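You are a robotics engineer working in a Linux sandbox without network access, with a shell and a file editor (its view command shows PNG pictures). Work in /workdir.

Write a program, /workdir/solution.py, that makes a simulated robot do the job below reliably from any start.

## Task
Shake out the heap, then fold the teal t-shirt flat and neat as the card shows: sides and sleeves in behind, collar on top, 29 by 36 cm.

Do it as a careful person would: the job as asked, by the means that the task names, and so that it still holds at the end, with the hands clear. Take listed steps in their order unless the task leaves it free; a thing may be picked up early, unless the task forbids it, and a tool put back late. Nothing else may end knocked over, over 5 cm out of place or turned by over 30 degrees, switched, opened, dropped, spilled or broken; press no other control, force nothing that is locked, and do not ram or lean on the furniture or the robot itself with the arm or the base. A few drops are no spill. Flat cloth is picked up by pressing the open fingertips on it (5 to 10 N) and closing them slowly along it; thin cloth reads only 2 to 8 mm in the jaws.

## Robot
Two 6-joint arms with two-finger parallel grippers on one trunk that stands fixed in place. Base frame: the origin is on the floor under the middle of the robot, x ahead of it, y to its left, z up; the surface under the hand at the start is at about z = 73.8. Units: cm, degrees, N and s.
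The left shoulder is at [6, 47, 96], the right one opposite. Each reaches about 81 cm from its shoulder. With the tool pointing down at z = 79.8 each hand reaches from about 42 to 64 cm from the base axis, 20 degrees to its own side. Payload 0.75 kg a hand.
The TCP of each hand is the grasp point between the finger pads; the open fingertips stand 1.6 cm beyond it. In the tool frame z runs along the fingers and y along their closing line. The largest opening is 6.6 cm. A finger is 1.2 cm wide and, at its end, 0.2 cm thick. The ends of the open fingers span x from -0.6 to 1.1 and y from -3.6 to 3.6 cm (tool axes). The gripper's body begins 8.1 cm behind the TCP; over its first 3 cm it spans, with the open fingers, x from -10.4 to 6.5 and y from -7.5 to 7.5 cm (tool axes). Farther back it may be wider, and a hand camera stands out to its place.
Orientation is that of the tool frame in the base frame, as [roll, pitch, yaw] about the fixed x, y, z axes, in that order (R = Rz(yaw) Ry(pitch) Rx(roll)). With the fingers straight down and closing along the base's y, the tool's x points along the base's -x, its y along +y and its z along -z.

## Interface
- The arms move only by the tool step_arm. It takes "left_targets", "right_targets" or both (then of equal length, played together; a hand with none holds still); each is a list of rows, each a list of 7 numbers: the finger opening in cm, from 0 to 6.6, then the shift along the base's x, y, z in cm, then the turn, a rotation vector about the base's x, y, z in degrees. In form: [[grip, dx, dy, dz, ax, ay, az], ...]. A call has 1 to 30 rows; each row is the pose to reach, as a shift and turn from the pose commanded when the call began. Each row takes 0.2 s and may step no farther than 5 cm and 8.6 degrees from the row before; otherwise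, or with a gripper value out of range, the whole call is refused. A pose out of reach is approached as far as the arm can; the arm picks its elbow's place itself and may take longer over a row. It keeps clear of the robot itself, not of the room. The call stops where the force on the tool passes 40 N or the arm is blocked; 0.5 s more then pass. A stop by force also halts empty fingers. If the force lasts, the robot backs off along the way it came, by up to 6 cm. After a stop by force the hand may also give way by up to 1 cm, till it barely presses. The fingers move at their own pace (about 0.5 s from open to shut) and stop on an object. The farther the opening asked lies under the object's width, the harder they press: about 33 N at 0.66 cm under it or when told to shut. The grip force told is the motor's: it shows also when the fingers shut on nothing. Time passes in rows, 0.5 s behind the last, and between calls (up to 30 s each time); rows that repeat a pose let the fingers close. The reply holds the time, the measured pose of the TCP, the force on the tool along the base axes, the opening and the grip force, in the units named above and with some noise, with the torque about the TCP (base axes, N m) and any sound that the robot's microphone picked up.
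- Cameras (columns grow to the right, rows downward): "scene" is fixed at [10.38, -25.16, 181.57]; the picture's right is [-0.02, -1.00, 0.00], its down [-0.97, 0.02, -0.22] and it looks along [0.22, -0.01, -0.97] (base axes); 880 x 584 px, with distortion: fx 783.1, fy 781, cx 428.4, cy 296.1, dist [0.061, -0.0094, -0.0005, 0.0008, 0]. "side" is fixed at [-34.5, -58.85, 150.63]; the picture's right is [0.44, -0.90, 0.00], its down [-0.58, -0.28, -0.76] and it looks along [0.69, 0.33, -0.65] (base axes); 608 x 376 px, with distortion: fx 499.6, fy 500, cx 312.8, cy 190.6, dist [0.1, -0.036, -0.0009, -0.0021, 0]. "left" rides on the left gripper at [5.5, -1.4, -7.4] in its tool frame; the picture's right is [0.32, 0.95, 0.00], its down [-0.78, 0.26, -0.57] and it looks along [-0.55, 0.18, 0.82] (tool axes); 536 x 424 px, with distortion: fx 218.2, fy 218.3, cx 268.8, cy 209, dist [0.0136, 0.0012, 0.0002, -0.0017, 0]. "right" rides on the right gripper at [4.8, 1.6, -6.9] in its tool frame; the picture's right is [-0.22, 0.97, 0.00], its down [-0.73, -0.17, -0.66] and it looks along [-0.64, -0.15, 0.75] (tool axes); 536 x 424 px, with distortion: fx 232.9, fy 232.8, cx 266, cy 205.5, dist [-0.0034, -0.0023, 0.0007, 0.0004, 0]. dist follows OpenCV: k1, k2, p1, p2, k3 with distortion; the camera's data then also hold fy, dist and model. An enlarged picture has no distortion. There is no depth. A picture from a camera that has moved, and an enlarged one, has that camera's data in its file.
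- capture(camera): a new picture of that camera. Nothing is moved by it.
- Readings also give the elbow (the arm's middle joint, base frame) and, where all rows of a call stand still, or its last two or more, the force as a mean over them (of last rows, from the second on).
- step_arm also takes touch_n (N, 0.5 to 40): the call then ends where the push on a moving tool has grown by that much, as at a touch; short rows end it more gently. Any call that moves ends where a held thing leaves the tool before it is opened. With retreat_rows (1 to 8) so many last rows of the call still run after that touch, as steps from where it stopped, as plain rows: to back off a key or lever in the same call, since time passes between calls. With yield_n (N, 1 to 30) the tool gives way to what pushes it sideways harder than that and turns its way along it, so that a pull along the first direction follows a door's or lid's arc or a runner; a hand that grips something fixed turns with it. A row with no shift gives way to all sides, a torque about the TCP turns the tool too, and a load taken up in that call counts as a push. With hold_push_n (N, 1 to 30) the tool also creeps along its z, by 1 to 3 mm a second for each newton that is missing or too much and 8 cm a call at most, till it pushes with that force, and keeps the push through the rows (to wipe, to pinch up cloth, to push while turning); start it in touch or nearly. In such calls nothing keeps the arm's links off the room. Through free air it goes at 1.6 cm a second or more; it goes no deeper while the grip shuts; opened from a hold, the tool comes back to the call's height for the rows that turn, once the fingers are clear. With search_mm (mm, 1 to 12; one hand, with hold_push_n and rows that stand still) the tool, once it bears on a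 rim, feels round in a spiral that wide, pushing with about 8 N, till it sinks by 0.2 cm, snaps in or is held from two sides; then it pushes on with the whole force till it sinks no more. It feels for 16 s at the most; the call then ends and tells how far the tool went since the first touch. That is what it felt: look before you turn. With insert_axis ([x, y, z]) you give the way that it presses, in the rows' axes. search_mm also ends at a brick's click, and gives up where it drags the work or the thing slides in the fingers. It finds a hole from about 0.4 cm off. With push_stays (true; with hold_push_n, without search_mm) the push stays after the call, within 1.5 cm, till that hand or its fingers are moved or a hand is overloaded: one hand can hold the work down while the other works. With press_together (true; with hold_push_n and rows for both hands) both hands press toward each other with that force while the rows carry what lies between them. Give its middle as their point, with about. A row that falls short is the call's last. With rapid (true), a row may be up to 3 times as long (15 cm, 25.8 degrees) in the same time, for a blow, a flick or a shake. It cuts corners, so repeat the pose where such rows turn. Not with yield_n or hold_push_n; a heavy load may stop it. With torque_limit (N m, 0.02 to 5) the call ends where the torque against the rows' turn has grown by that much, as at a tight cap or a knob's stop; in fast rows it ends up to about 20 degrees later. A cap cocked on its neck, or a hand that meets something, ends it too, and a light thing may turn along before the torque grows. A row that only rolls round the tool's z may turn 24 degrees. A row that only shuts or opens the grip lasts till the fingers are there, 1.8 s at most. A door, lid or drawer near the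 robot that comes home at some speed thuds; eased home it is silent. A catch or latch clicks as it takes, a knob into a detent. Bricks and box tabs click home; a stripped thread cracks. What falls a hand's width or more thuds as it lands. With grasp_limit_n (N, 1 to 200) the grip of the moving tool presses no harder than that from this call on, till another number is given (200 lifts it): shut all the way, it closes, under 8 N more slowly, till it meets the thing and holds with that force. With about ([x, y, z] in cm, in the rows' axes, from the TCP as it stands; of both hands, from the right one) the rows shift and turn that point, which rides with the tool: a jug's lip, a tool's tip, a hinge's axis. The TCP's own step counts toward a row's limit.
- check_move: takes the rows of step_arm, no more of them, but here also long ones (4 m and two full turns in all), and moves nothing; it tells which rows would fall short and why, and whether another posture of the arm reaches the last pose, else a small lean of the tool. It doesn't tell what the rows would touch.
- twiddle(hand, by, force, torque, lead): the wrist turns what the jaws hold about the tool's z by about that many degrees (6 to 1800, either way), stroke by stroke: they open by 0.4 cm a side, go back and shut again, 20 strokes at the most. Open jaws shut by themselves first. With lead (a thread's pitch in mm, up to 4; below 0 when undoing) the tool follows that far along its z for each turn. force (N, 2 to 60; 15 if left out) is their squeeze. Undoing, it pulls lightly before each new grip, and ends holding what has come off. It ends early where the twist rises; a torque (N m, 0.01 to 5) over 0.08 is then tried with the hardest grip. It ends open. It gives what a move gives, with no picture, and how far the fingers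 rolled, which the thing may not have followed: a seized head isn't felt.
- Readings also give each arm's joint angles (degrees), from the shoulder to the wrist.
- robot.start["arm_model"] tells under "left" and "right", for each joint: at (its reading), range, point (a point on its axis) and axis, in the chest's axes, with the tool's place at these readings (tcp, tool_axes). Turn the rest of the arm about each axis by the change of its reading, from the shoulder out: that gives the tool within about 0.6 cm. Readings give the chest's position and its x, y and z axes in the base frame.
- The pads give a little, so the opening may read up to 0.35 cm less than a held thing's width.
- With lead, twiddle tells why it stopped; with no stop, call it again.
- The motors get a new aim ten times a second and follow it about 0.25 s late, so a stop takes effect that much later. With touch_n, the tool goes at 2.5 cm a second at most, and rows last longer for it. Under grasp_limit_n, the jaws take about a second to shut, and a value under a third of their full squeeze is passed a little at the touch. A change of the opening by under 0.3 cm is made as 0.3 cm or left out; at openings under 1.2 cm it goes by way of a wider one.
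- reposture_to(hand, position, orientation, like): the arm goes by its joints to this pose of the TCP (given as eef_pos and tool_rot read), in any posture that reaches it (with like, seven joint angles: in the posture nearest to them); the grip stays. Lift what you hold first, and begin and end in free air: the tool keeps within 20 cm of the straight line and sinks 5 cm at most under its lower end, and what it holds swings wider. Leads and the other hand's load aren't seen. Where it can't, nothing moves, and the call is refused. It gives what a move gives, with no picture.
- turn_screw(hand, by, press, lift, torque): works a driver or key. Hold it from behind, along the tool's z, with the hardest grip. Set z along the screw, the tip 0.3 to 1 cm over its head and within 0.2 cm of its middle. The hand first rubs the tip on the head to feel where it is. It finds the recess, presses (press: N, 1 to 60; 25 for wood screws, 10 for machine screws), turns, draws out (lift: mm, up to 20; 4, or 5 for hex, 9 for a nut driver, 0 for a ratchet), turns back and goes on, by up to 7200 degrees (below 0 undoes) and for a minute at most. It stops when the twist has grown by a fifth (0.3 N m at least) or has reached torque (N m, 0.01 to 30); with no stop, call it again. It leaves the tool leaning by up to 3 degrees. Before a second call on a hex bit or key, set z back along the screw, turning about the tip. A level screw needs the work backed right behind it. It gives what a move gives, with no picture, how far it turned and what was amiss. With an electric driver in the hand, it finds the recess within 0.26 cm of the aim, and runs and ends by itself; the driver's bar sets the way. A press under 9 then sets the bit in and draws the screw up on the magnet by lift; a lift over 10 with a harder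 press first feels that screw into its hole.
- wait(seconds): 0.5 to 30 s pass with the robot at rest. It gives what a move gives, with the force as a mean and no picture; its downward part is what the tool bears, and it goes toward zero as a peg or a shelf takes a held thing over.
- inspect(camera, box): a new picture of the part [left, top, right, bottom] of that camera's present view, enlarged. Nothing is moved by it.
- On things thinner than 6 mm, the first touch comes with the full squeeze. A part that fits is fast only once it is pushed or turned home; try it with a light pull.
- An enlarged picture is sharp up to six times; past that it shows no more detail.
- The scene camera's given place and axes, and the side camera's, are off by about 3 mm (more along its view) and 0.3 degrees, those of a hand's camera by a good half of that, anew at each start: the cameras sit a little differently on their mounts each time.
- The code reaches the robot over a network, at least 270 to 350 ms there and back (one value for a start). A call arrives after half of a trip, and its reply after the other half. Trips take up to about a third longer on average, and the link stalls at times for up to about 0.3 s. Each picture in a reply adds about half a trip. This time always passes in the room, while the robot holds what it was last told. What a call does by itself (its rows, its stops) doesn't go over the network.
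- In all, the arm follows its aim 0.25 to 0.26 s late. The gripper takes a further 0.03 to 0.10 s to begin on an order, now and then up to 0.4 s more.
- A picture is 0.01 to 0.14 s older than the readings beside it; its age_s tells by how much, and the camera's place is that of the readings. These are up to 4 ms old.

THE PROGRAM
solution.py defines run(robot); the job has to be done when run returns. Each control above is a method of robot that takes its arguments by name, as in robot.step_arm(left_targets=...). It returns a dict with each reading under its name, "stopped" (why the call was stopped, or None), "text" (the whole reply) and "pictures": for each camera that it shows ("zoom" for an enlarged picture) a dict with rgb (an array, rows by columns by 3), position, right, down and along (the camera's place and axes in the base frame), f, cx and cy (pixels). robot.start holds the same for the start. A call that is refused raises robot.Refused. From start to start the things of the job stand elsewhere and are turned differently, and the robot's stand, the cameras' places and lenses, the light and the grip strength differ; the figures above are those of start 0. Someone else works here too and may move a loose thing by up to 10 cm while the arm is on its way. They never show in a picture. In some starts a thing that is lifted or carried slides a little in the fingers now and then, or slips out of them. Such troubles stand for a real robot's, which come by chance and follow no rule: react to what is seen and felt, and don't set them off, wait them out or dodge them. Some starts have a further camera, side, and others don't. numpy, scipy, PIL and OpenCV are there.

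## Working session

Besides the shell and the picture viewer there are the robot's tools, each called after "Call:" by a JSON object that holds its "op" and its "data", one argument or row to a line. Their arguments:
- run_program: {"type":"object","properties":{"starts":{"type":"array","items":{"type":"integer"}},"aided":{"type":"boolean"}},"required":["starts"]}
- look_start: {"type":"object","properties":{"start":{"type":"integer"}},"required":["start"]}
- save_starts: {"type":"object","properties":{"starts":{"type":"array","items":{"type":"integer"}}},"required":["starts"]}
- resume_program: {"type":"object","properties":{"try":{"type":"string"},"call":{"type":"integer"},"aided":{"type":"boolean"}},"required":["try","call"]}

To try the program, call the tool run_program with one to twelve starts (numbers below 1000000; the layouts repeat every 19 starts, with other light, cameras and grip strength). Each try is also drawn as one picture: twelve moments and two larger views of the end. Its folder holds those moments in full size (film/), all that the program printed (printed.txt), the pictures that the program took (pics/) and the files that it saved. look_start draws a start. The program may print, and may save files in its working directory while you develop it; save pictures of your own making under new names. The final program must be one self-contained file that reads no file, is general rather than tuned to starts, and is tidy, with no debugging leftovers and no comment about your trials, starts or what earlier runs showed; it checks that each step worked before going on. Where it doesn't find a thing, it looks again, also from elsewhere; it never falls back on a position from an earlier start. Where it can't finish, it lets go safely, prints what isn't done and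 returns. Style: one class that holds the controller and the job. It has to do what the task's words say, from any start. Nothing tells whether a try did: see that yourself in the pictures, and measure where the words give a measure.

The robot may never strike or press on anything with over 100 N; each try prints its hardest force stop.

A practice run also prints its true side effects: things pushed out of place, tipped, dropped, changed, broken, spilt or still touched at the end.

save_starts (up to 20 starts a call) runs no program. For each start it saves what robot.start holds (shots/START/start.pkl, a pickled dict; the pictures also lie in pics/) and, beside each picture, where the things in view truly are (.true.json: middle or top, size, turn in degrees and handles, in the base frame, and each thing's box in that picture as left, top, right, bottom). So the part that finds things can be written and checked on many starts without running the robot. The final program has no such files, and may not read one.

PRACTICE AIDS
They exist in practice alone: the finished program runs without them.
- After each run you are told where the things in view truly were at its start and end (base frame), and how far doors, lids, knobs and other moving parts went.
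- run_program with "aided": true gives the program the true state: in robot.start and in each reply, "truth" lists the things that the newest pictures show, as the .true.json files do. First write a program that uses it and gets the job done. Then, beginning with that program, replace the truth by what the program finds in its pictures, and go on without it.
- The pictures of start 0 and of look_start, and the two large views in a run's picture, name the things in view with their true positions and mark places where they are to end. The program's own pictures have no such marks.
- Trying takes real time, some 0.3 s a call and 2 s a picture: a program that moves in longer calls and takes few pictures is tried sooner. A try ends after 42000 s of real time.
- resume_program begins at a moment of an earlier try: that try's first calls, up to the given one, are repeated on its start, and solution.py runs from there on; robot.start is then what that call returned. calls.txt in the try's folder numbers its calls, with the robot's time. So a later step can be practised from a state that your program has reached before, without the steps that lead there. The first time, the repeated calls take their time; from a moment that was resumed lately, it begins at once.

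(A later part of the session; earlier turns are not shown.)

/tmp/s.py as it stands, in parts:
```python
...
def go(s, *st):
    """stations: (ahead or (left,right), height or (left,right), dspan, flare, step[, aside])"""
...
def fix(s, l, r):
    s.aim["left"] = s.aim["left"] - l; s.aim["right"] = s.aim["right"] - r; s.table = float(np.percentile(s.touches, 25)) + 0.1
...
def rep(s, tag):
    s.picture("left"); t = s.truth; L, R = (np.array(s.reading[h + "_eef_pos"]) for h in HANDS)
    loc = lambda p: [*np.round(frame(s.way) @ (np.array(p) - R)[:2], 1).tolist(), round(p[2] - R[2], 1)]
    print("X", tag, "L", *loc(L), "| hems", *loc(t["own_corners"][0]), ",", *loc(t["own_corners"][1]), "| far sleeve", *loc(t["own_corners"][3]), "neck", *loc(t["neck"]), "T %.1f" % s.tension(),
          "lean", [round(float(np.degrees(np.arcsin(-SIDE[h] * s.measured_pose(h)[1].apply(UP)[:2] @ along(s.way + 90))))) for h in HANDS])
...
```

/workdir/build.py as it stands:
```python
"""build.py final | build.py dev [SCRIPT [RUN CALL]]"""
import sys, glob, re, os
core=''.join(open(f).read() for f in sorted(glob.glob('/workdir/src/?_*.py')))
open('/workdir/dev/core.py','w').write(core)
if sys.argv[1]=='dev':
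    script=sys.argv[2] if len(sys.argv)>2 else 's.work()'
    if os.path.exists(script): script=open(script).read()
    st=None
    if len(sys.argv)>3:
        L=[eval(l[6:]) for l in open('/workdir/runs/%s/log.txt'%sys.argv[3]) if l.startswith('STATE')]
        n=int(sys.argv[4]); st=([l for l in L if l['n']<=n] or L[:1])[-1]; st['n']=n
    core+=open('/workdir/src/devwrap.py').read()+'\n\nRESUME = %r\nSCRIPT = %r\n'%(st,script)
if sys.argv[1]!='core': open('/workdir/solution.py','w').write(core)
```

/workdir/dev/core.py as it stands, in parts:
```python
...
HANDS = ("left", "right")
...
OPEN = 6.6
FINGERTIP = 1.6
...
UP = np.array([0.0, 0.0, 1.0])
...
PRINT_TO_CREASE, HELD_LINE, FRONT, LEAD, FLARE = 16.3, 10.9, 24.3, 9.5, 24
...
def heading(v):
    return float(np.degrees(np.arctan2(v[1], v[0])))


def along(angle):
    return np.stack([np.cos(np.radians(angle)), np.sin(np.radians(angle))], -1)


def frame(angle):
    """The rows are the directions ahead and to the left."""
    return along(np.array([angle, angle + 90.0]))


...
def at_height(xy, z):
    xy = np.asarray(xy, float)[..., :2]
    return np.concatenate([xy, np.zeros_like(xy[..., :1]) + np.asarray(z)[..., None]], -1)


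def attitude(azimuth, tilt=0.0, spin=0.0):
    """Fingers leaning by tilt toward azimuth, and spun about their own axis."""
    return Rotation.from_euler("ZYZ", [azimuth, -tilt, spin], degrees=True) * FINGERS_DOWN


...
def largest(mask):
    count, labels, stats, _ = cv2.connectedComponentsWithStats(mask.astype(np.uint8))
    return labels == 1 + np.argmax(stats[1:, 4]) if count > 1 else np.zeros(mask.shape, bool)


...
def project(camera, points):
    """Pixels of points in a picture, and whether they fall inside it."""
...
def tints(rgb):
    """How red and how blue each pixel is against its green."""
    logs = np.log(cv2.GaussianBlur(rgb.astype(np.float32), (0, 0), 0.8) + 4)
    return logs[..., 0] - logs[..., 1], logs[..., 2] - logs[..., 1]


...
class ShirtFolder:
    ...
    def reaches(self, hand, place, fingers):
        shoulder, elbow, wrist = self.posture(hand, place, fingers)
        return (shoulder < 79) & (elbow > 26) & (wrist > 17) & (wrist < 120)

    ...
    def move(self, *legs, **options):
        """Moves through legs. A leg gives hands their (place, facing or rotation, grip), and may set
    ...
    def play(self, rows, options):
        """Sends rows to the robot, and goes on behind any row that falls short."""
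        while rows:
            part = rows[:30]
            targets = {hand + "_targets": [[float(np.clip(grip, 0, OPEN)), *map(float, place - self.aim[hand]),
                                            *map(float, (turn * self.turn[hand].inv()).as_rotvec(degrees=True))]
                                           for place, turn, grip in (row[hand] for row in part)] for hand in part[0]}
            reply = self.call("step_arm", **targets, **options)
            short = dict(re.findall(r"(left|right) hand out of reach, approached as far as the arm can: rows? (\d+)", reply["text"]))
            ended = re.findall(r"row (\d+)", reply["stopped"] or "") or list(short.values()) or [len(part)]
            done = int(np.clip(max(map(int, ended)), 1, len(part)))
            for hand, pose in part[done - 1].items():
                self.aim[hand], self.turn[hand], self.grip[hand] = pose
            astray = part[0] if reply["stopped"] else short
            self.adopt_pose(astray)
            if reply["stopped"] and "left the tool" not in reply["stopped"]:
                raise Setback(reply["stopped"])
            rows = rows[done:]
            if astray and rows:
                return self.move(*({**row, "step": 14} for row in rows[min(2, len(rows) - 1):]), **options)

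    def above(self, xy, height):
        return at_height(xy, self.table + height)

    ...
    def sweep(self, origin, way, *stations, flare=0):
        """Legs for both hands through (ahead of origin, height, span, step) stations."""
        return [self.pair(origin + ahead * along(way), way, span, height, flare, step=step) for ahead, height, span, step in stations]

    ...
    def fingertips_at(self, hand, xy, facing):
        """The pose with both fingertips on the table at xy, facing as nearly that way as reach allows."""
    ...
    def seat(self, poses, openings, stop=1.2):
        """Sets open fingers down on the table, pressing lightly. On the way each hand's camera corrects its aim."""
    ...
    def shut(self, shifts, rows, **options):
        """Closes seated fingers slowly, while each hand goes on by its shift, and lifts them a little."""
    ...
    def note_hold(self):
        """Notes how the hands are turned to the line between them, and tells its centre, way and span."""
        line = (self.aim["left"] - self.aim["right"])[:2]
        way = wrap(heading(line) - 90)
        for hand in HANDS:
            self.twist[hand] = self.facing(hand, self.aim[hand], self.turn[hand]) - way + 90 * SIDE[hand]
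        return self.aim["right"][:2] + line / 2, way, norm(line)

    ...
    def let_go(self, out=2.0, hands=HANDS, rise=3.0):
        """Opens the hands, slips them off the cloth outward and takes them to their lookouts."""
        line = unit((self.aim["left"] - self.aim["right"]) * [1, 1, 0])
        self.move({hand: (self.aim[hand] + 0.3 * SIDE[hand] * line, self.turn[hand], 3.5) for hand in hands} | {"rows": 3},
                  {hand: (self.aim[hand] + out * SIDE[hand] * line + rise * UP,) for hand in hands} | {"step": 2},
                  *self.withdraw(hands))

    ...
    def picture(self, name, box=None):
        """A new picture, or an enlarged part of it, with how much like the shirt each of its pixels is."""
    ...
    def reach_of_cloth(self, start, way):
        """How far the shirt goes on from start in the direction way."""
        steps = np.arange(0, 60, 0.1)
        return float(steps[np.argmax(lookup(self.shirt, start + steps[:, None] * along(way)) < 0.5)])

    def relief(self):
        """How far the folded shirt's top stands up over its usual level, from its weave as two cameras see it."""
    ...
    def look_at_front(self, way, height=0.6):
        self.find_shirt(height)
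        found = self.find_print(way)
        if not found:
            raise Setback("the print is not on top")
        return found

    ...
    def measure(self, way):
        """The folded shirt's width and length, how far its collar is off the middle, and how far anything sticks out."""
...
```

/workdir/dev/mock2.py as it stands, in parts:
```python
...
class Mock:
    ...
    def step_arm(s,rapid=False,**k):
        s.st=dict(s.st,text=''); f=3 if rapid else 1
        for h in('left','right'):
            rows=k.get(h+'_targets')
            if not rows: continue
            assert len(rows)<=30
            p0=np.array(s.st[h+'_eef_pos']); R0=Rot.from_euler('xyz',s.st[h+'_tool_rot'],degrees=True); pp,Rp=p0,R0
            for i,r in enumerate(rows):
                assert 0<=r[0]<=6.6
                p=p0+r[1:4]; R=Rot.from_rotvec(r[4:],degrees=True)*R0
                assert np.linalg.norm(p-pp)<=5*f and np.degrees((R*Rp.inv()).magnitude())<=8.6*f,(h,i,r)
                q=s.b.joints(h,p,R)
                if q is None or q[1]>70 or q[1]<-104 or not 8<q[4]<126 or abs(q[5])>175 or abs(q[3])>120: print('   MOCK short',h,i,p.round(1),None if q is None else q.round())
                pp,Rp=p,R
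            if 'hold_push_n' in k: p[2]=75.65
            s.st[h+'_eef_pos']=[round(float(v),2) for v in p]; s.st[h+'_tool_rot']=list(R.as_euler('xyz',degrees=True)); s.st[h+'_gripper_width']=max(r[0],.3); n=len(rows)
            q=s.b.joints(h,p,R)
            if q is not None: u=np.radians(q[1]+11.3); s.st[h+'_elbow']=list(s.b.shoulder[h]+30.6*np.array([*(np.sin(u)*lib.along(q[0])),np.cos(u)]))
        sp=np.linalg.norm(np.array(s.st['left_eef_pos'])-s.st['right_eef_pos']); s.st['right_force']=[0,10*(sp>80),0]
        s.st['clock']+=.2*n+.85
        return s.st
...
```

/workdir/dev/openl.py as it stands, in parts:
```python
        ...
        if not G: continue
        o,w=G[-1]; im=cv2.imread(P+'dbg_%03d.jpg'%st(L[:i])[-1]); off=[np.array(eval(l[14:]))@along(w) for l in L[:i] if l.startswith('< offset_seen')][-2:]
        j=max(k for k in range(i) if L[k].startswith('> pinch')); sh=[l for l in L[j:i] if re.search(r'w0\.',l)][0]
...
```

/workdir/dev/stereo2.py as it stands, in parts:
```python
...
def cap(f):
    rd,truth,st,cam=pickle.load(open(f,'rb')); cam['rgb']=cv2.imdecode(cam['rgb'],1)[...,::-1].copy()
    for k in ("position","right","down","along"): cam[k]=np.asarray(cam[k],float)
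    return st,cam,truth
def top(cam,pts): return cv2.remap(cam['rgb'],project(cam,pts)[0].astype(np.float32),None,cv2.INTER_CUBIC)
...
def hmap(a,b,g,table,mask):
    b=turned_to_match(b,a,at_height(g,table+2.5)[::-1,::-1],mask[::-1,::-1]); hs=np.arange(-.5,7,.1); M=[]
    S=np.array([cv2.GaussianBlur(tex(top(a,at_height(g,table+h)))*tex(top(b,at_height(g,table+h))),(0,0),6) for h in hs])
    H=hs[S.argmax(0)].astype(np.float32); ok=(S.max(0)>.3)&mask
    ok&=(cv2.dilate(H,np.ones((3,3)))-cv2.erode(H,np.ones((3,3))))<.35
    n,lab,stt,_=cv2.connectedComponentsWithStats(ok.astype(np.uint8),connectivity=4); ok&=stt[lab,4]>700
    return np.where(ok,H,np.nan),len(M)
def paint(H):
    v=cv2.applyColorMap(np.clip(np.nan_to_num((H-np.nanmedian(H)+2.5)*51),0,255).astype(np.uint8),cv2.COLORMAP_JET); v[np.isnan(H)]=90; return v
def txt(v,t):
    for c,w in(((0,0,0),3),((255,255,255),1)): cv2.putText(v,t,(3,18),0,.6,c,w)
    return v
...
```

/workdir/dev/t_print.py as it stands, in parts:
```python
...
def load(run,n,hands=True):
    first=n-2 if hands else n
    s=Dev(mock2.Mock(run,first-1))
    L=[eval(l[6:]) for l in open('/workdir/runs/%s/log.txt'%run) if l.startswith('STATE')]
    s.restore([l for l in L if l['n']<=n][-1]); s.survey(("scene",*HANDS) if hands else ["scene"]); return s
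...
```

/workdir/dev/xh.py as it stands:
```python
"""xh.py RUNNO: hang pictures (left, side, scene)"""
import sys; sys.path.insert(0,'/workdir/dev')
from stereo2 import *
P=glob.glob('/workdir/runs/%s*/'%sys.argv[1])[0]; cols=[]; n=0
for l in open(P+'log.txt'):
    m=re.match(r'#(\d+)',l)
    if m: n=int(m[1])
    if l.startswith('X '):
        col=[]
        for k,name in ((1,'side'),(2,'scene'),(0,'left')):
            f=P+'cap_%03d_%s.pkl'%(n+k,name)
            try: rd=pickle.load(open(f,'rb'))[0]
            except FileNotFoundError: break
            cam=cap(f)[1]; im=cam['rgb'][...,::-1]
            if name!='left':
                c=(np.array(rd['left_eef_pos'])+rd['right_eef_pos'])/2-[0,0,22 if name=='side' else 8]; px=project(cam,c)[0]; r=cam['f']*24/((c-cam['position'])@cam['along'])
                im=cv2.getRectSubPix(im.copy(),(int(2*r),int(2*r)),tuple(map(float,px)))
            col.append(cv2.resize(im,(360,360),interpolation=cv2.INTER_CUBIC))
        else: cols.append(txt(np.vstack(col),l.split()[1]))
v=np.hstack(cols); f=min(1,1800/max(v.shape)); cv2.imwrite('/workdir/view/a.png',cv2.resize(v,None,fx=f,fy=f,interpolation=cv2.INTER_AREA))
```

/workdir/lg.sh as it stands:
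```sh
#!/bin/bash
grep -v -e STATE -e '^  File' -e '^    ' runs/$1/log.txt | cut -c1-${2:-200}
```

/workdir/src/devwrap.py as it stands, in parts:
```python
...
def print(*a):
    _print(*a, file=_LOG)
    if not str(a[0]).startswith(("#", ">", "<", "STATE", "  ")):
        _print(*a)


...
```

```bash
cd /workdir && cat >> dev/s_x.py <<'E'
def scoop(s, way, inside=1.7, opening=4.5, lshift=0.0, lean=0, rshift=3.3, rout=0.9):
    origin, way = s.look_at_front(way)
    middle, ahead = origin + HELD_LINE * along(way + 90), along(way)
    to_shoulder, to_crease = (s.reach_of_cloth(middle, way + turn) for turn in (180, 0))
    t = s.truth; print("FLAT", round(to_shoulder, 1), round(to_crease, 1), [np.round(frame(way) @ (np.array(p[:2]) - middle), 1).tolist() for p in t["own_corners"] + [t["neck"]]])
    outer_tip = s.above(middle - (to_shoulder + rout) * ahead, 0)
    for roll in range(0, 40, 3):
        turn = Rotation.from_rotvec(at_height(roll * ahead, 0), degrees=True) * attitude(way, 10, -90)
        if s.reaches("right", outer_tip + at_height([6, 2] @ frame(way), 2), turn.apply(UP)):
            break
    xy = middle + (to_crease - inside) * ahead
    _, lt = s.fingertips_at("left", xy, way - 90)
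    closing = lt.apply([0, 1, 0]); lt = Rotation.from_rotvec(lean * np.cross(closing, -UP), degrees=True) * lt
    print("LEFT", xy.round(1), "closing", round(heading(closing) - way), "fingers", np.round(lt.apply(UP), 2), "outer dz", round(lt.apply([0, opening, 0])[2], 2), s.reaches("left", s.above(xy, 1), lt.apply(UP)))
    s.seat({"left": (s.above(xy, 0) - FINGERTIP * lt.apply(UP), lt), "right": (outer_tip - turn.apply([0, -OPEN / 2 - 0.2, FINGERTIP]), turn)}, {"left": opening, "right": OPEN})
    s.picture("left")
    s.shut({"left": -lshift * closing - 0.4 * UP, "right": at_height(rshift * ahead, -0.7)}, 8, hold_push_n=4)
    s.picture("left")
    print("GRIP", [np.round(frame(way) @ (s.aim[h][:2] - middle), 1).tolist() for h in HANDS], [s.reading[h + "_gripper_width"] for h in HANDS])
def up(s, fl=24):
    centre, way, rest = s.note_hold(); s.span = rest + 2.5
    s.move(*s.sweep(centre, way, (0, 12, rest + 1, 3), (0, 35, s.span, 6), flare=fl))
    s.edge, s.way = np.array([35.0, -9.0]), -4.0
    go(s, *[(-9, h, 0, fl, 7) for h in (55, 51, 57)], 2, (-9, 51, 0, fl, 4), (3, 45.5, 0, fl, 4))
    rep(s, "hang")
    with contextlib.suppress(s.robot.Refused): s.picture("side")
def down(s, fl=24):
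    go(s, (16, 37, 0, fl, 4), ((23.3, 25.4), (29.7, 27.6), 0, fl, 3)); s.picture("scene")
    go(s, ((8.5, 11.6), 14, 0, fl / 2, 3.5), ((-4, 0.2), 3, -1, 0, 2.5))
    s.let_go(6.0, rise=1.0)
    print("END", np.round(s.measure(s.way + 90), 1), s.relief())
E
cat dev/s_x.py > /tmp/s.py; cat >> /tmp/s.py <<'E'
scoop(s, 22.0, inside=0.3, lshift=2.5, lean=6); up(s, 12); down(s, 12)
E
python3 build.py dev /tmp/s.py 035_start8 98 && python3 dev/mock2.py 043_start8 98 | tail -8 | cut -c1-200; ls shots/8/pics; ./lg.sh 043_start8 | grep -e TRUTH -e find_print | head
```

```text
FLAT 17.9 15.1 [[-14.0, -26.5], [-15.7, 14.0], [0.1, 16.5], [-1.1, -33.6], [-17.9, -9.9]]
LEFT [62.1  6.2] closing 29 fingers [ 0.5  -0.46 -0.74] outer dz -0.47 True
GRIP [[10.8, -0.0], [-12.1, -1.4]] [0.3, 0.3]
X hang L -0.0 25.4 0.0 | hems 10.3 -7.3 -45.4 , -10.5 27.4 -45.4 | far sleeve 25.1 -7.4 -45.4 neck -1.1 5.4 -44.8 T 0.1 lean [24, 1]
EXC ValueError('Residuals are not finite in the initial point.') ['down', 'relief', 'turned_to_match', 'inner', 'least_squares']
000_left.json
000_left.png
000_left.true.json
000_right.json
000_right.png
000_right.true.json
000_scene.json
000_scene.png
000_scene.true.json
000_side.json
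000_side.png
000_side.true.json
   TRUTH [[46.9, -29.9, 73.2], [28.5, 6.2, 73.2], [41.9, 15.1, 73.2], [61.6, -31.0, 73.2]] neck [36.4, -16.4, 73.8] open 0.48 top 77.2
< find_print [[53.15, -9.89], 24.5]
   TRUTH [[53.6, -27.5, 73.2], [38.9, -25.2, 73.4], [47.5, -11.9, 74.3], [40.6, -13.2, 73.2]] neck [44.6, -24.4, 75.5] open 0.27 top 78.9
   TRUTH [[51.7, -25.8, 73.2], [37.3, -22.8, 73.2], [46.2, -9.8, 74.1], [39.3, -10.6, 73.2]] neck [43.0, -22.3, 74.3] open 0.27 top 77.5
< find_print [[46.07, -3.86], 81.0]/workdir/solution.py:145: RuntimeWarning: divide by zero encountered in divide
  heights = miss / ((first / first[:, 2:] - rays / rays[:, 2:]) @ [1, 1j, 0])
/workdir/solution.py:145: RuntimeWarning: invalid value encountered in divide
  heights = miss / ((first / first[:, 2:] - rays / rays[:, 2:]) @ [1, 1j, 0])
```

Call:
{"op": "resume_program", "data": {
  "try": "035_start8",
  "call": 98,
  "aided": true
}}

```text
start 8: the program ran to its end; ended at 277 s after 31 calls; force stops 0; side effects: none; picture: runs/048_start8/film.png
truly, at the start (base frame, cm): teal t-shirt middle [36.6, -7.2, 77.5], its own corners (two of the hem, then the upper outer ends) [[29.8, -0.7, 73.5], [38.7, -6.8, 73.2], [21.9, -9.5, 74.2], [36.6, 1.9, 73.2]], the middle of its top edge [41.4, -17.6, 73.5], 12% lying open; folding card middle [32.0, -56.7, 82.9], turned -118.0 degrees
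truly, at the end (base frame, cm): teal t-shirt middle [43.8, -8.8, 74.6], its own corners (two of the hem, then the upper outer ends) [[50.3, -24.8, 73.2], [39.7, -26.0, 73.2], [48.0, -11.8, 73.8], [43.1, -10.4, 73.2]], the middle of its top edge [44.5, -24.8, 74.5], 28% lying open; folding card middle [32.0, -56.7, 82.9], turned -118.0 degrees
FLAT 17.9 15.1 [[-14.0, -26.5], [-15.7, 14.0], [0.1, 16.5], [-1.1, -33.6], [-17.9, -9.9]]
LEFT [62.1  6.2] closing 29 fingers [ 0.5  -0.46 -0.74] outer dz -0.47 True
GRIP [[12.2, -0.7], [-12.0, -0.4]] [0.25, 0.35]
X hang L -0.7 25.9 -0.6 | hems -0.9 -2.6 -33.5 , -2.0 -2.8 -10.6 | far sleeve 5.0 10.3 -45.3 neck 1.8 -1.0 -9.3 T -1.7 lean [23, 0]
END [31.6 33.4  0.8  1.2] 3.099999999999999
```

```bash
cd /workdir; cat > dev/xv.py <<'E'
"""xv.py RUNNO...: scoop experiments"""
import sys; sys.path.insert(0,'/workdir/dev')
from stereo2 import *
rows=[]
for r in sys.argv[1:]:
    P=glob.glob('/workdir/runs/%s*/'%r)[0]; n=0; T=[]; Z={}; lefts=[]
    R=lambda a:cv2.resize(np.ascontiguousarray(a),(460,400),interpolation=cv2.INTER_CUBIC)
    def around(n,name,dz,rad):
        f=P+'cap_%03d_%s.pkl'%(n,name); rd=pickle.load(open(f,'rb'))[0]; cam=cap(f)[1]
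        c=(np.array(rd['left_eef_pos'])+rd['right_eef_pos'])/2-[0,0,dz]; px=project(cam,c)[0]; r=cam['f']*rad/((c-cam['position'])@cam['along'])
        return R(cv2.getRectSubPix(cam['rgb'][...,::-1].copy(),(int(2.3*r),int(2*r)),tuple(map(float,px))))
    for l in open(P+'log.txt'):
        m=re.match(r'#(\d+) (\w+)',l)
        if m:
            n=int(m[1])
            if 'times; it has' in l: Z[m[2]]=cap(P+'cap_%03d_zoom.pkl'%n)
            elif m[2]=='left': lefts.append(n)
        if l.startswith('GRIP'): T+=[R(cap(P+'cap_%03d_left.pkl'%k)[1]['rgb'][40:340,100:445,::-1]) for k in lefts[-2:]]
        if l.startswith('X '):
            T.append(around(n+1,'side',22,28))
            with contextlib.suppress(FileNotFoundError): T.append(around(n+3,'scene',20,22))
    if 'left' in Z:
        st,a,tr=Z['scene']; table=st['table']; g=np.array([47,-9])+np.moveaxis(np.mgrid[20:-20:-.1,23:-23:-.1],0,-1); t=top(a,at_height(g,table+2.5))
        mask=ndimage.binary_fill_holes(largest(tints(t)[0]<st['grey']['scene'][0]-.24)); H,_=hmap(a,Z['left'][1],g,table,mask)
        T+=[t[...,::-1].copy(),txt(paint(H),'med%.1f cov%.2f up %.1f'%(np.nanmedian(H),np.isfinite(H).sum()/mask.sum(),np.nanpercentile(H,99.7)-np.nanmedian(H)))]
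    T+=[T[0]*0]*(6-len(T)); txt(T[0],r); rows+=[np.hstack(T[:3]),np.hstack(T[3:])] if len(sys.argv)<3 else [np.hstack(T)]
v=np.vstack(rows); f=min(1,1900/max(v.shape)); cv2.imwrite('/workdir/view/a.png',cv2.resize(v,None,fx=f,fy=f,interpolation=cv2.INTER_AREA))
E
python3 dev/xv.py 048
```

```text
(no output)
```

View /workdir/view/a.png

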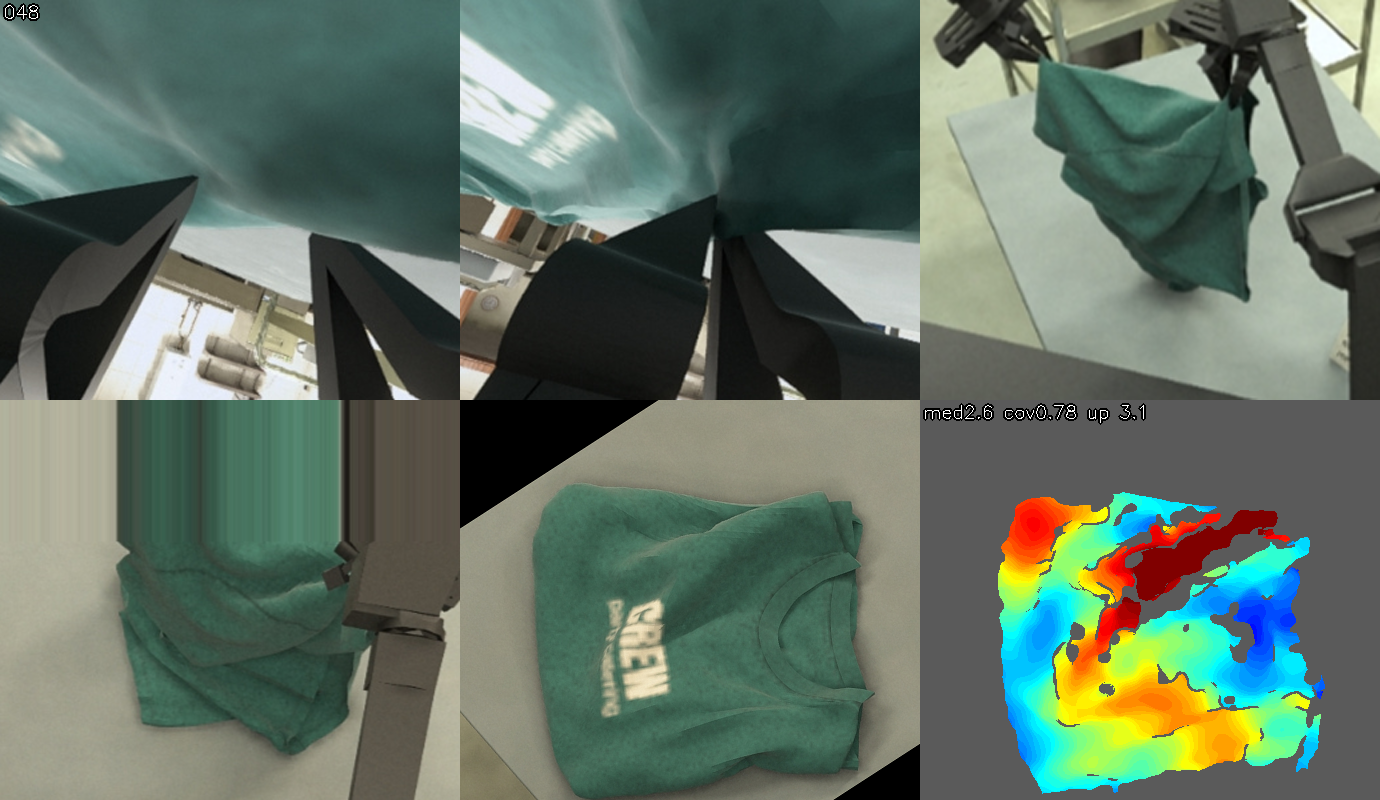

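```bash
cd /workdir && cat > dev/lp.py <<'E'
"""lp.py RUN...: left hover picture at the scoop with the seated fingertips drawn in"""
import sys; sys.path.insert(0,'/workdir/dev')
from stereo2 import *
T=[]
for P in [p for r in sys.argv[1:] for p in sorted(glob.glob('/workdir/runs/%s*/'%r))]:
    L=open(P+'log.txt').read().split('\n')
    for i in [i for i,l in enumerate(L) if l.startswith(('> scoop','LEFT'))]:
        M=L[i:]; J=[j for j,l in enumerate(M[:30]) if l.startswith('< offset_seen')]
        if not J: continue
        j=J[0]; n=int(M[j-1][1:].split()[0]); f=P+'cap_%03d_left.pkl'%n; rd=pickle.load(open(f,'rb'))[0]; st,cam,tr=cap(f)
        S=[l for l in M[j:] if 'step_arm' in l]; k=[bool(re.search(r'\| l [^|]* w0\.',l)) for l in S].index(True)
        p=np.array(re.search(r'\| l \[(.*?)\]',S[k-1])[1].split(),float); R=Rotation.from_euler('xyz',rd['left_tool_rot'],degrees=True); w=rd['left_gripper_width']/2
        tips=p+R.apply([[0,-w,1.6],[0,w,1.6]]); im=cam['rgb'][...,::-1].copy()
        for t in tips:
            a,b=project(cam,np.array([t,t+[0,0,1.2]]))[0].round().astype(int); cv2.line(im,tuple(a),tuple(b),(0,0,255),1); cv2.circle(im,tuple(a),2,(0,0,255),-1)
        T.append(txt(im[:330],P.split('/')[-2]+' '+M[j][14:]+' dz %.1f'%(tips[:,2].mean()-np.percentile(st['touches'],25))+' '+re.search(r'w\S+',S[k+1])[0]))
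while len(T)%3: T.append(T[0]*0)
cv2.imwrite('/workdir/view/a.png',np.vstack([np.hstack(T[i:i+3]) for i in range(0,len(T),3)]))
E
python3 dev/lp.py 043 048 044
```

```text
(no output)
```

View /workdir/view/a.png

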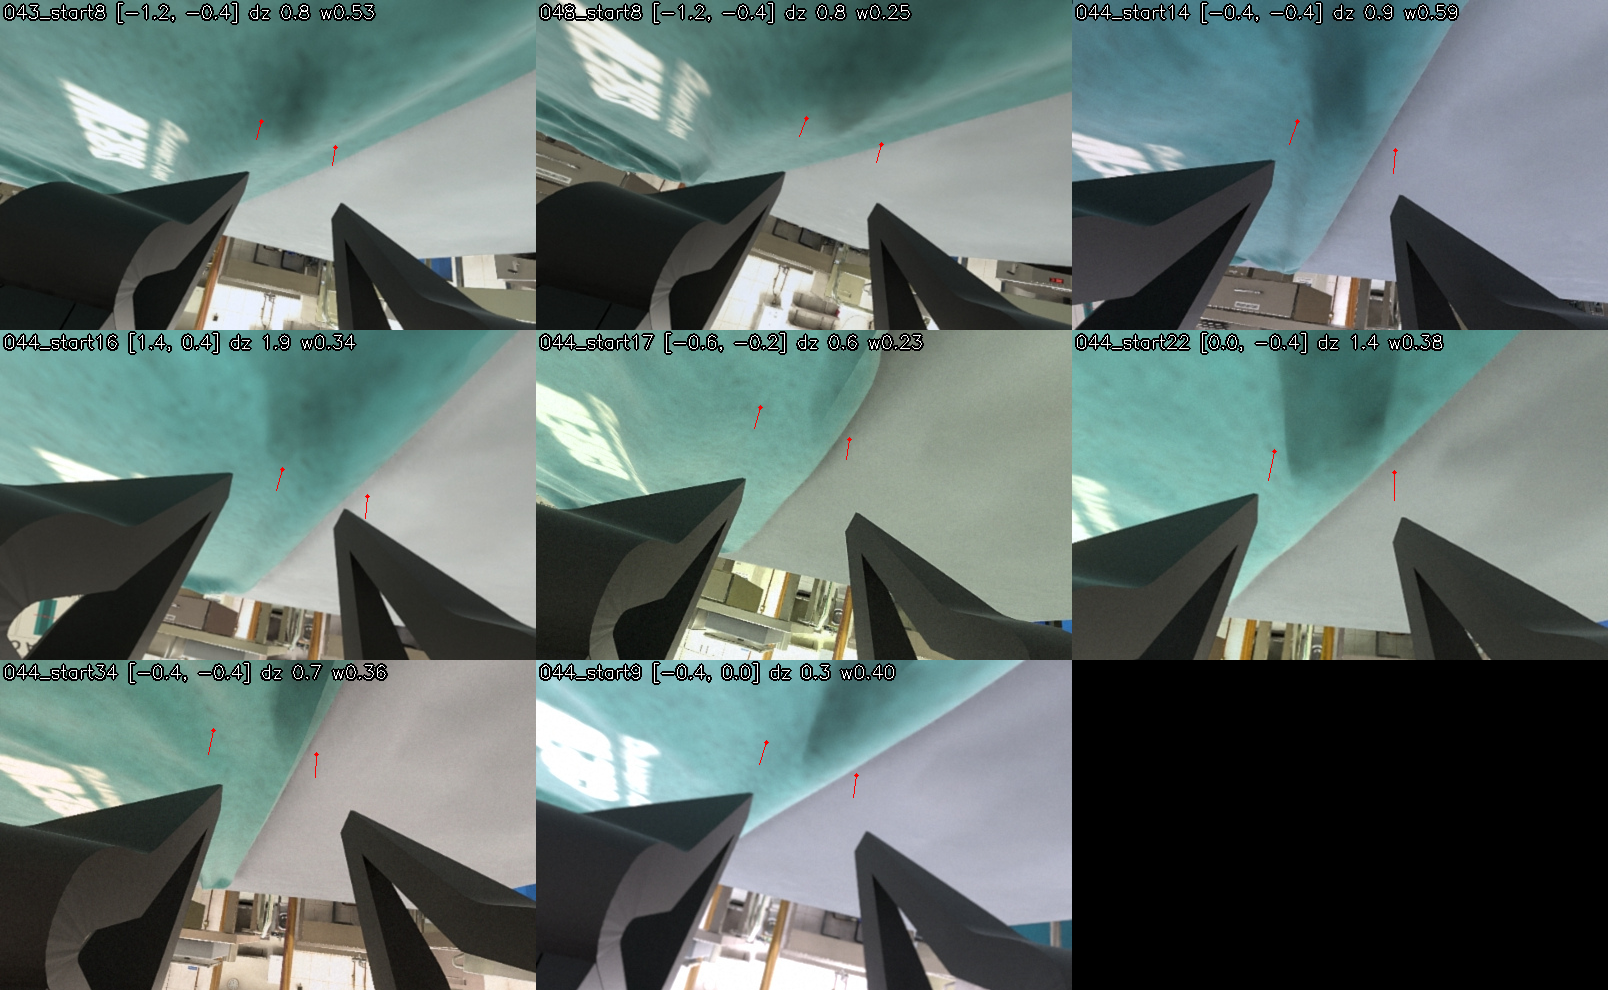

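```bash
cd /workdir && cat dev/s_x.py > /tmp/s.py; cat >> /tmp/s.py <<'E'
fix(s, [-0.3, 0.3, -2.7], [-0.1, -0.5, -1.3])
up(s)
for d in (3, 6, 9):
    go(s, (3, 45.5, d, 24, 1), (3, 42, d, 24, 7), (3, 47, d, 24, 7), 2); rep(s, "d%d" % d); s.picture("side"); s.picture("scene")
    print([s.reading[h + "_gripper_width"] for h in HANDS])
E
python3 build.py dev /tmp/s.py 044_start22 143
```

```text
(no output)
```

Call:
{"op": "resume_program", "data": {
  "try": "044_start22",
  "call": 143,
  "aided": true
}}

```text
start 22: the program ran to its end; ended at 360 s after 16 calls; force stops 0; side effects: crew shirt is still touched; picture: runs/049_start22/film.png
truly, at the start (base frame, cm): teal t-shirt middle [38.3, -3.2, 79.4], its own corners (two of the hem, then the upper outer ends) [[31.3, 3.0, 75.4], [40.4, -2.7, 75.1], [23.7, -6.1, 76.1], [37.9, 5.9, 75.1]], the middle of its top edge [43.6, -13.3, 75.4], 12% lying open
truly, at the end (base frame, cm): teal t-shirt middle [37.4, -9.3, 104.3], its own corners (two of the hem, then the upper outer ends) [[30.3, -18.2, 92.7], [33.3, -20.1, 107.3], [31.8, -15.4, 102.1], [41.5, -15.0, 76.2]], the middle of its top edge [36.8, -27.6, 111.2], 12% lying open
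X hang L 0.2 27.4 -0.6 | hems -5.7 5.8 -30.4 , -3.6 3.2 -15.5 | far sleeve 5.4 7.4 -45.3 neck 0.6 -3.4 -11.1 T -1.1 lean [21, 5]
X d3 L -0.2 29.0 -0.6 | hems -6.0 6.1 -30.0 , -2.9 3.7 -15.4 | far sleeve 4.6 8.3 -46.6 neck 0.5 -3.2 -11.0 T 3.2 lean [23, 6]
[0.36, 0.45]
X d6 L -1.1 30.0 -0.5 | hems -6.2 6.5 -29.9 , -3.1 4.0 -15.3 | far sleeve 4.6 9.5 -46.4 neck 0.8 -3.0 -11.1 T 10.3 lean [22, 6]
[0.36, 0.46]
X d9 L -1.2 31.0 -0.8 | hems -6.1 6.2 -29.8 , -3.1 4.5 -15.2 | far sleeve 4.8 10.1 -46.3 neck 0.9 -2.8 -11.3 T 13.7 lean [21, 6]
[0.36, 0.55]
```

```bash
cd /workdir; python3 dev/xh.py 049
```

```text
(no output)
```

View /workdir/view/a.png

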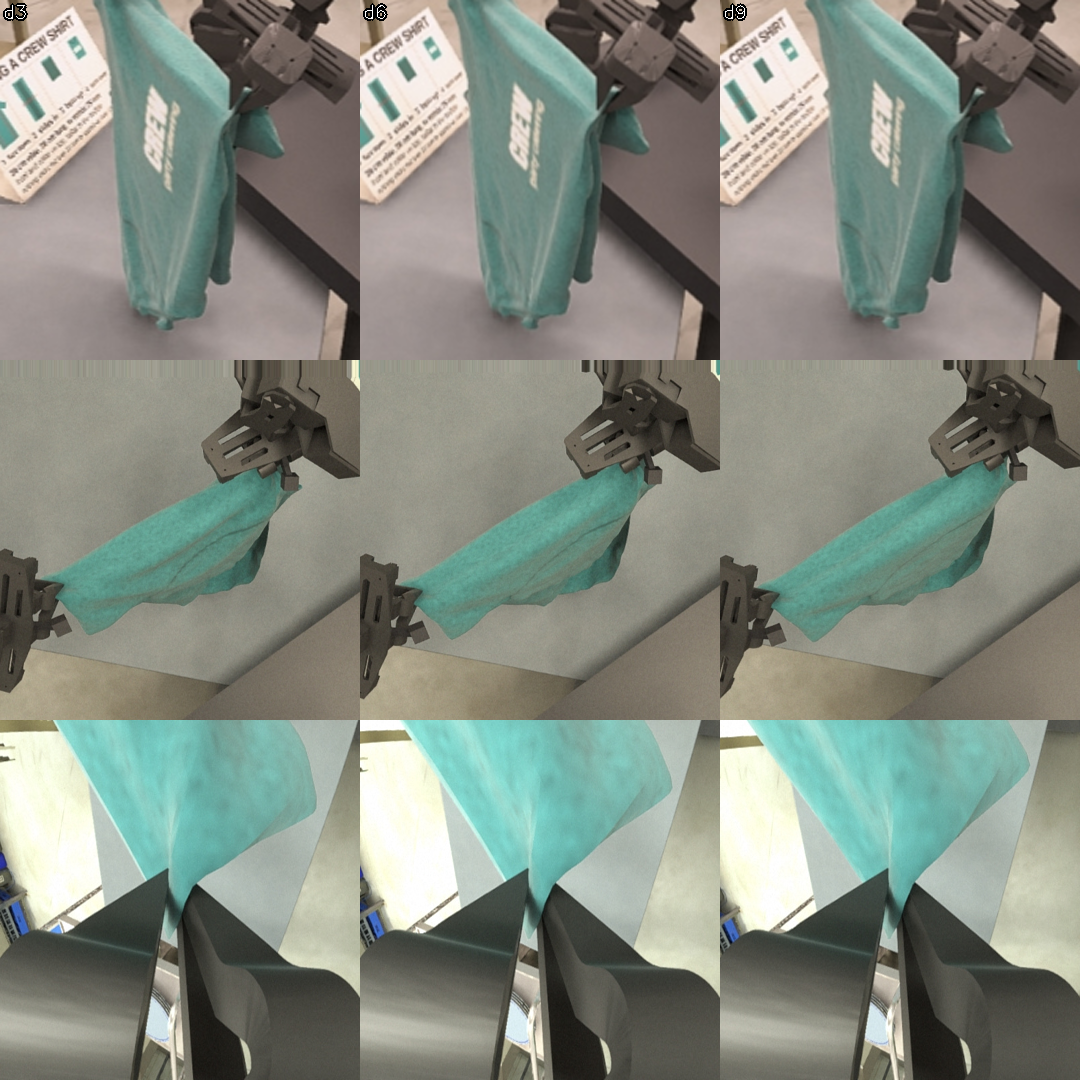

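```bash
cd /workdir && cat dev/s_x.py > /tmp/s.py; cat >> /tmp/s.py <<'E'
scoop(s, 22.0, rshift=6.0); up(s); down(s)
E
python3 build.py dev /tmp/s.py 035_start8 98
```

```text
(no output)
```

Call:
{"op": "resume_program", "data": {
  "try": "035_start8",
  "call": 98,
  "aided": true
}}

```text
start 8: the program ran to its end; ended at 279 s after 33 calls; force stops 0; side effects: none; picture: runs/050_start8/film.png
truly, at the start (base frame, cm): teal t-shirt middle [36.6, -7.2, 77.5], its own corners (two of the hem, then the upper outer ends) [[29.8, -0.7, 73.5], [38.7, -6.8, 73.2], [21.9, -9.5, 74.2], [36.6, 1.9, 73.2]], the middle of its top edge [41.4, -17.6, 73.5], 12% lying open; folding card middle [32.0, -56.7, 82.9], turned -118.0 degrees
truly, at the end (base frame, cm): teal t-shirt middle [42.7, -6.0, 74.5], its own corners (two of the hem, then the upper outer ends) [[56.0, -24.0, 73.3], [33.9, -23.0, 74.2], [43.4, -9.0, 74.7], [45.2, -10.7, 73.2]], the middle of its top edge [41.3, -21.1, 74.1], 29% lying open; folding card middle [32.0, -56.7, 82.9], turned -118.0 degrees
FLAT 17.9 15.1 [[-14.0, -26.5], [-15.8, 14.0], [0.1, 16.5], [-1.1, -33.6], [-17.9, -9.9]]
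LEFT [60.8  5.6] closing 28 fingers [ 0.53 -0.4  -0.74] outer dz 0.0 True
GRIP [[11.6, -0.3], [-9.3, -0.5]] [0.4, 0.55]
X hang L -0.0 23.7 -0.7 | hems 1.1 -4.8 -31.3 , -0.7 -4.3 -8.1 | far sleeve 8.0 7.3 -42.9 neck 2.4 -3.4 -7.3 T -2.7 lean [24, 1]
END [31.3 33.2 -3.1  0.5] 2.8
```

```bash
cd /workdir; python3 dev/xv.py 050
```

```text
(no output)
```

View /workdir/view/a.png

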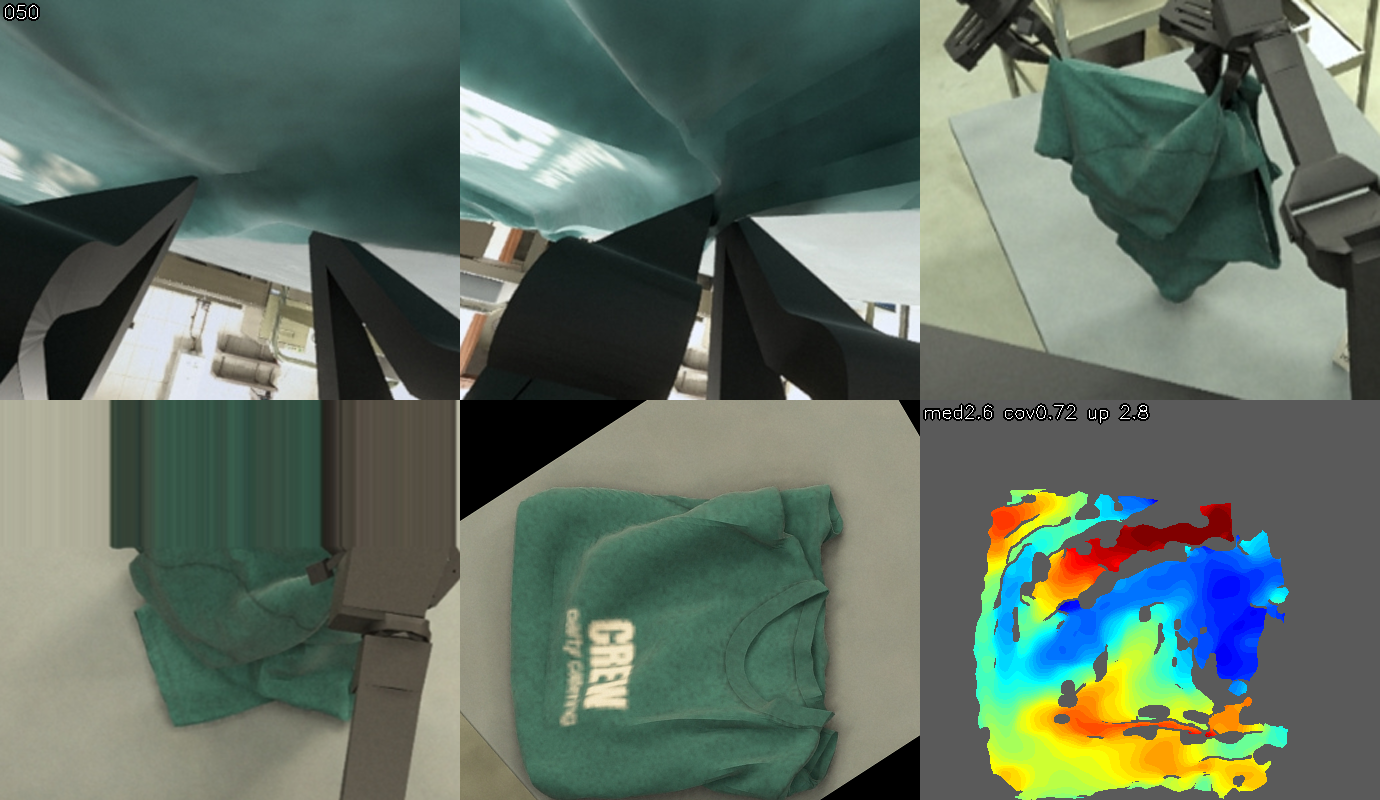

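```bash
cd /workdir && cat dev/s_x.py > /tmp/s.py; cat >> /tmp/s.py <<'E'
scoop(s, 22.0, inside=1.7, lshift=2.0, rshift=3.0); up(s); down(s)
E
python3 build.py dev /tmp/s.py 035_start8 98
```

```text
(no output)
```

Call:
{"op": "resume_program", "data": {
  "try": "035_start8",
  "call": 98,
  "aided": true
}}

```text
start 8: the program ran to its end; ended at 276 s after 31 calls; force stops 0; side effects: none; picture: runs/051_start8/film.png
truly, at the start (base frame, cm): teal t-shirt middle [36.6, -7.2, 77.5], its own corners (two of the hem, then the upper outer ends) [[29.8, -0.7, 73.5], [38.7, -6.8, 73.2], [21.9, -9.5, 74.2], [36.6, 1.9, 73.2]], the middle of its top edge [41.4, -17.6, 73.5], 12% lying open; folding card middle [32.0, -56.7, 82.9], turned -118.0 degrees
truly, at the end (base frame, cm): teal t-shirt middle [42.4, -4.4, 74.8], its own corners (two of the hem, then the upper outer ends) [[42.1, -18.0, 73.2], [40.3, -18.7, 73.2], [45.9, -8.8, 74.7], [41.2, -6.1, 73.2]], the middle of its top edge [40.5, -20.5, 73.5], 26% lying open; folding card middle [32.0, -56.7, 82.9], turned -118.0 degrees
FLAT 17.9 15.1 [[-14.0, -26.5], [-15.8, 14.0], [0.1, 16.5], [-1.1, -33.6], [-17.9, -9.9]]
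LEFT [60.8  5.6] closing 28 fingers [ 0.53 -0.4  -0.74] outer dz 0.0 True
GRIP [[10.9, -0.6], [-12.3, -0.5]] [0.42, 0.38]
X hang L -0.7 25.1 -0.6 | hems -4.9 4.9 -32.7 , -4.0 1.1 -12.4 | far sleeve 5.7 11.7 -44.1 neck 2.1 -1.5 -9.0 T -2.3 lean [23, 0]
END [30.8 33.1 -1.8  1.2] 2.6999999999999993
```

```bash
cd /workdir; python3 dev/xv.py 051
```

```text
(no output)
```

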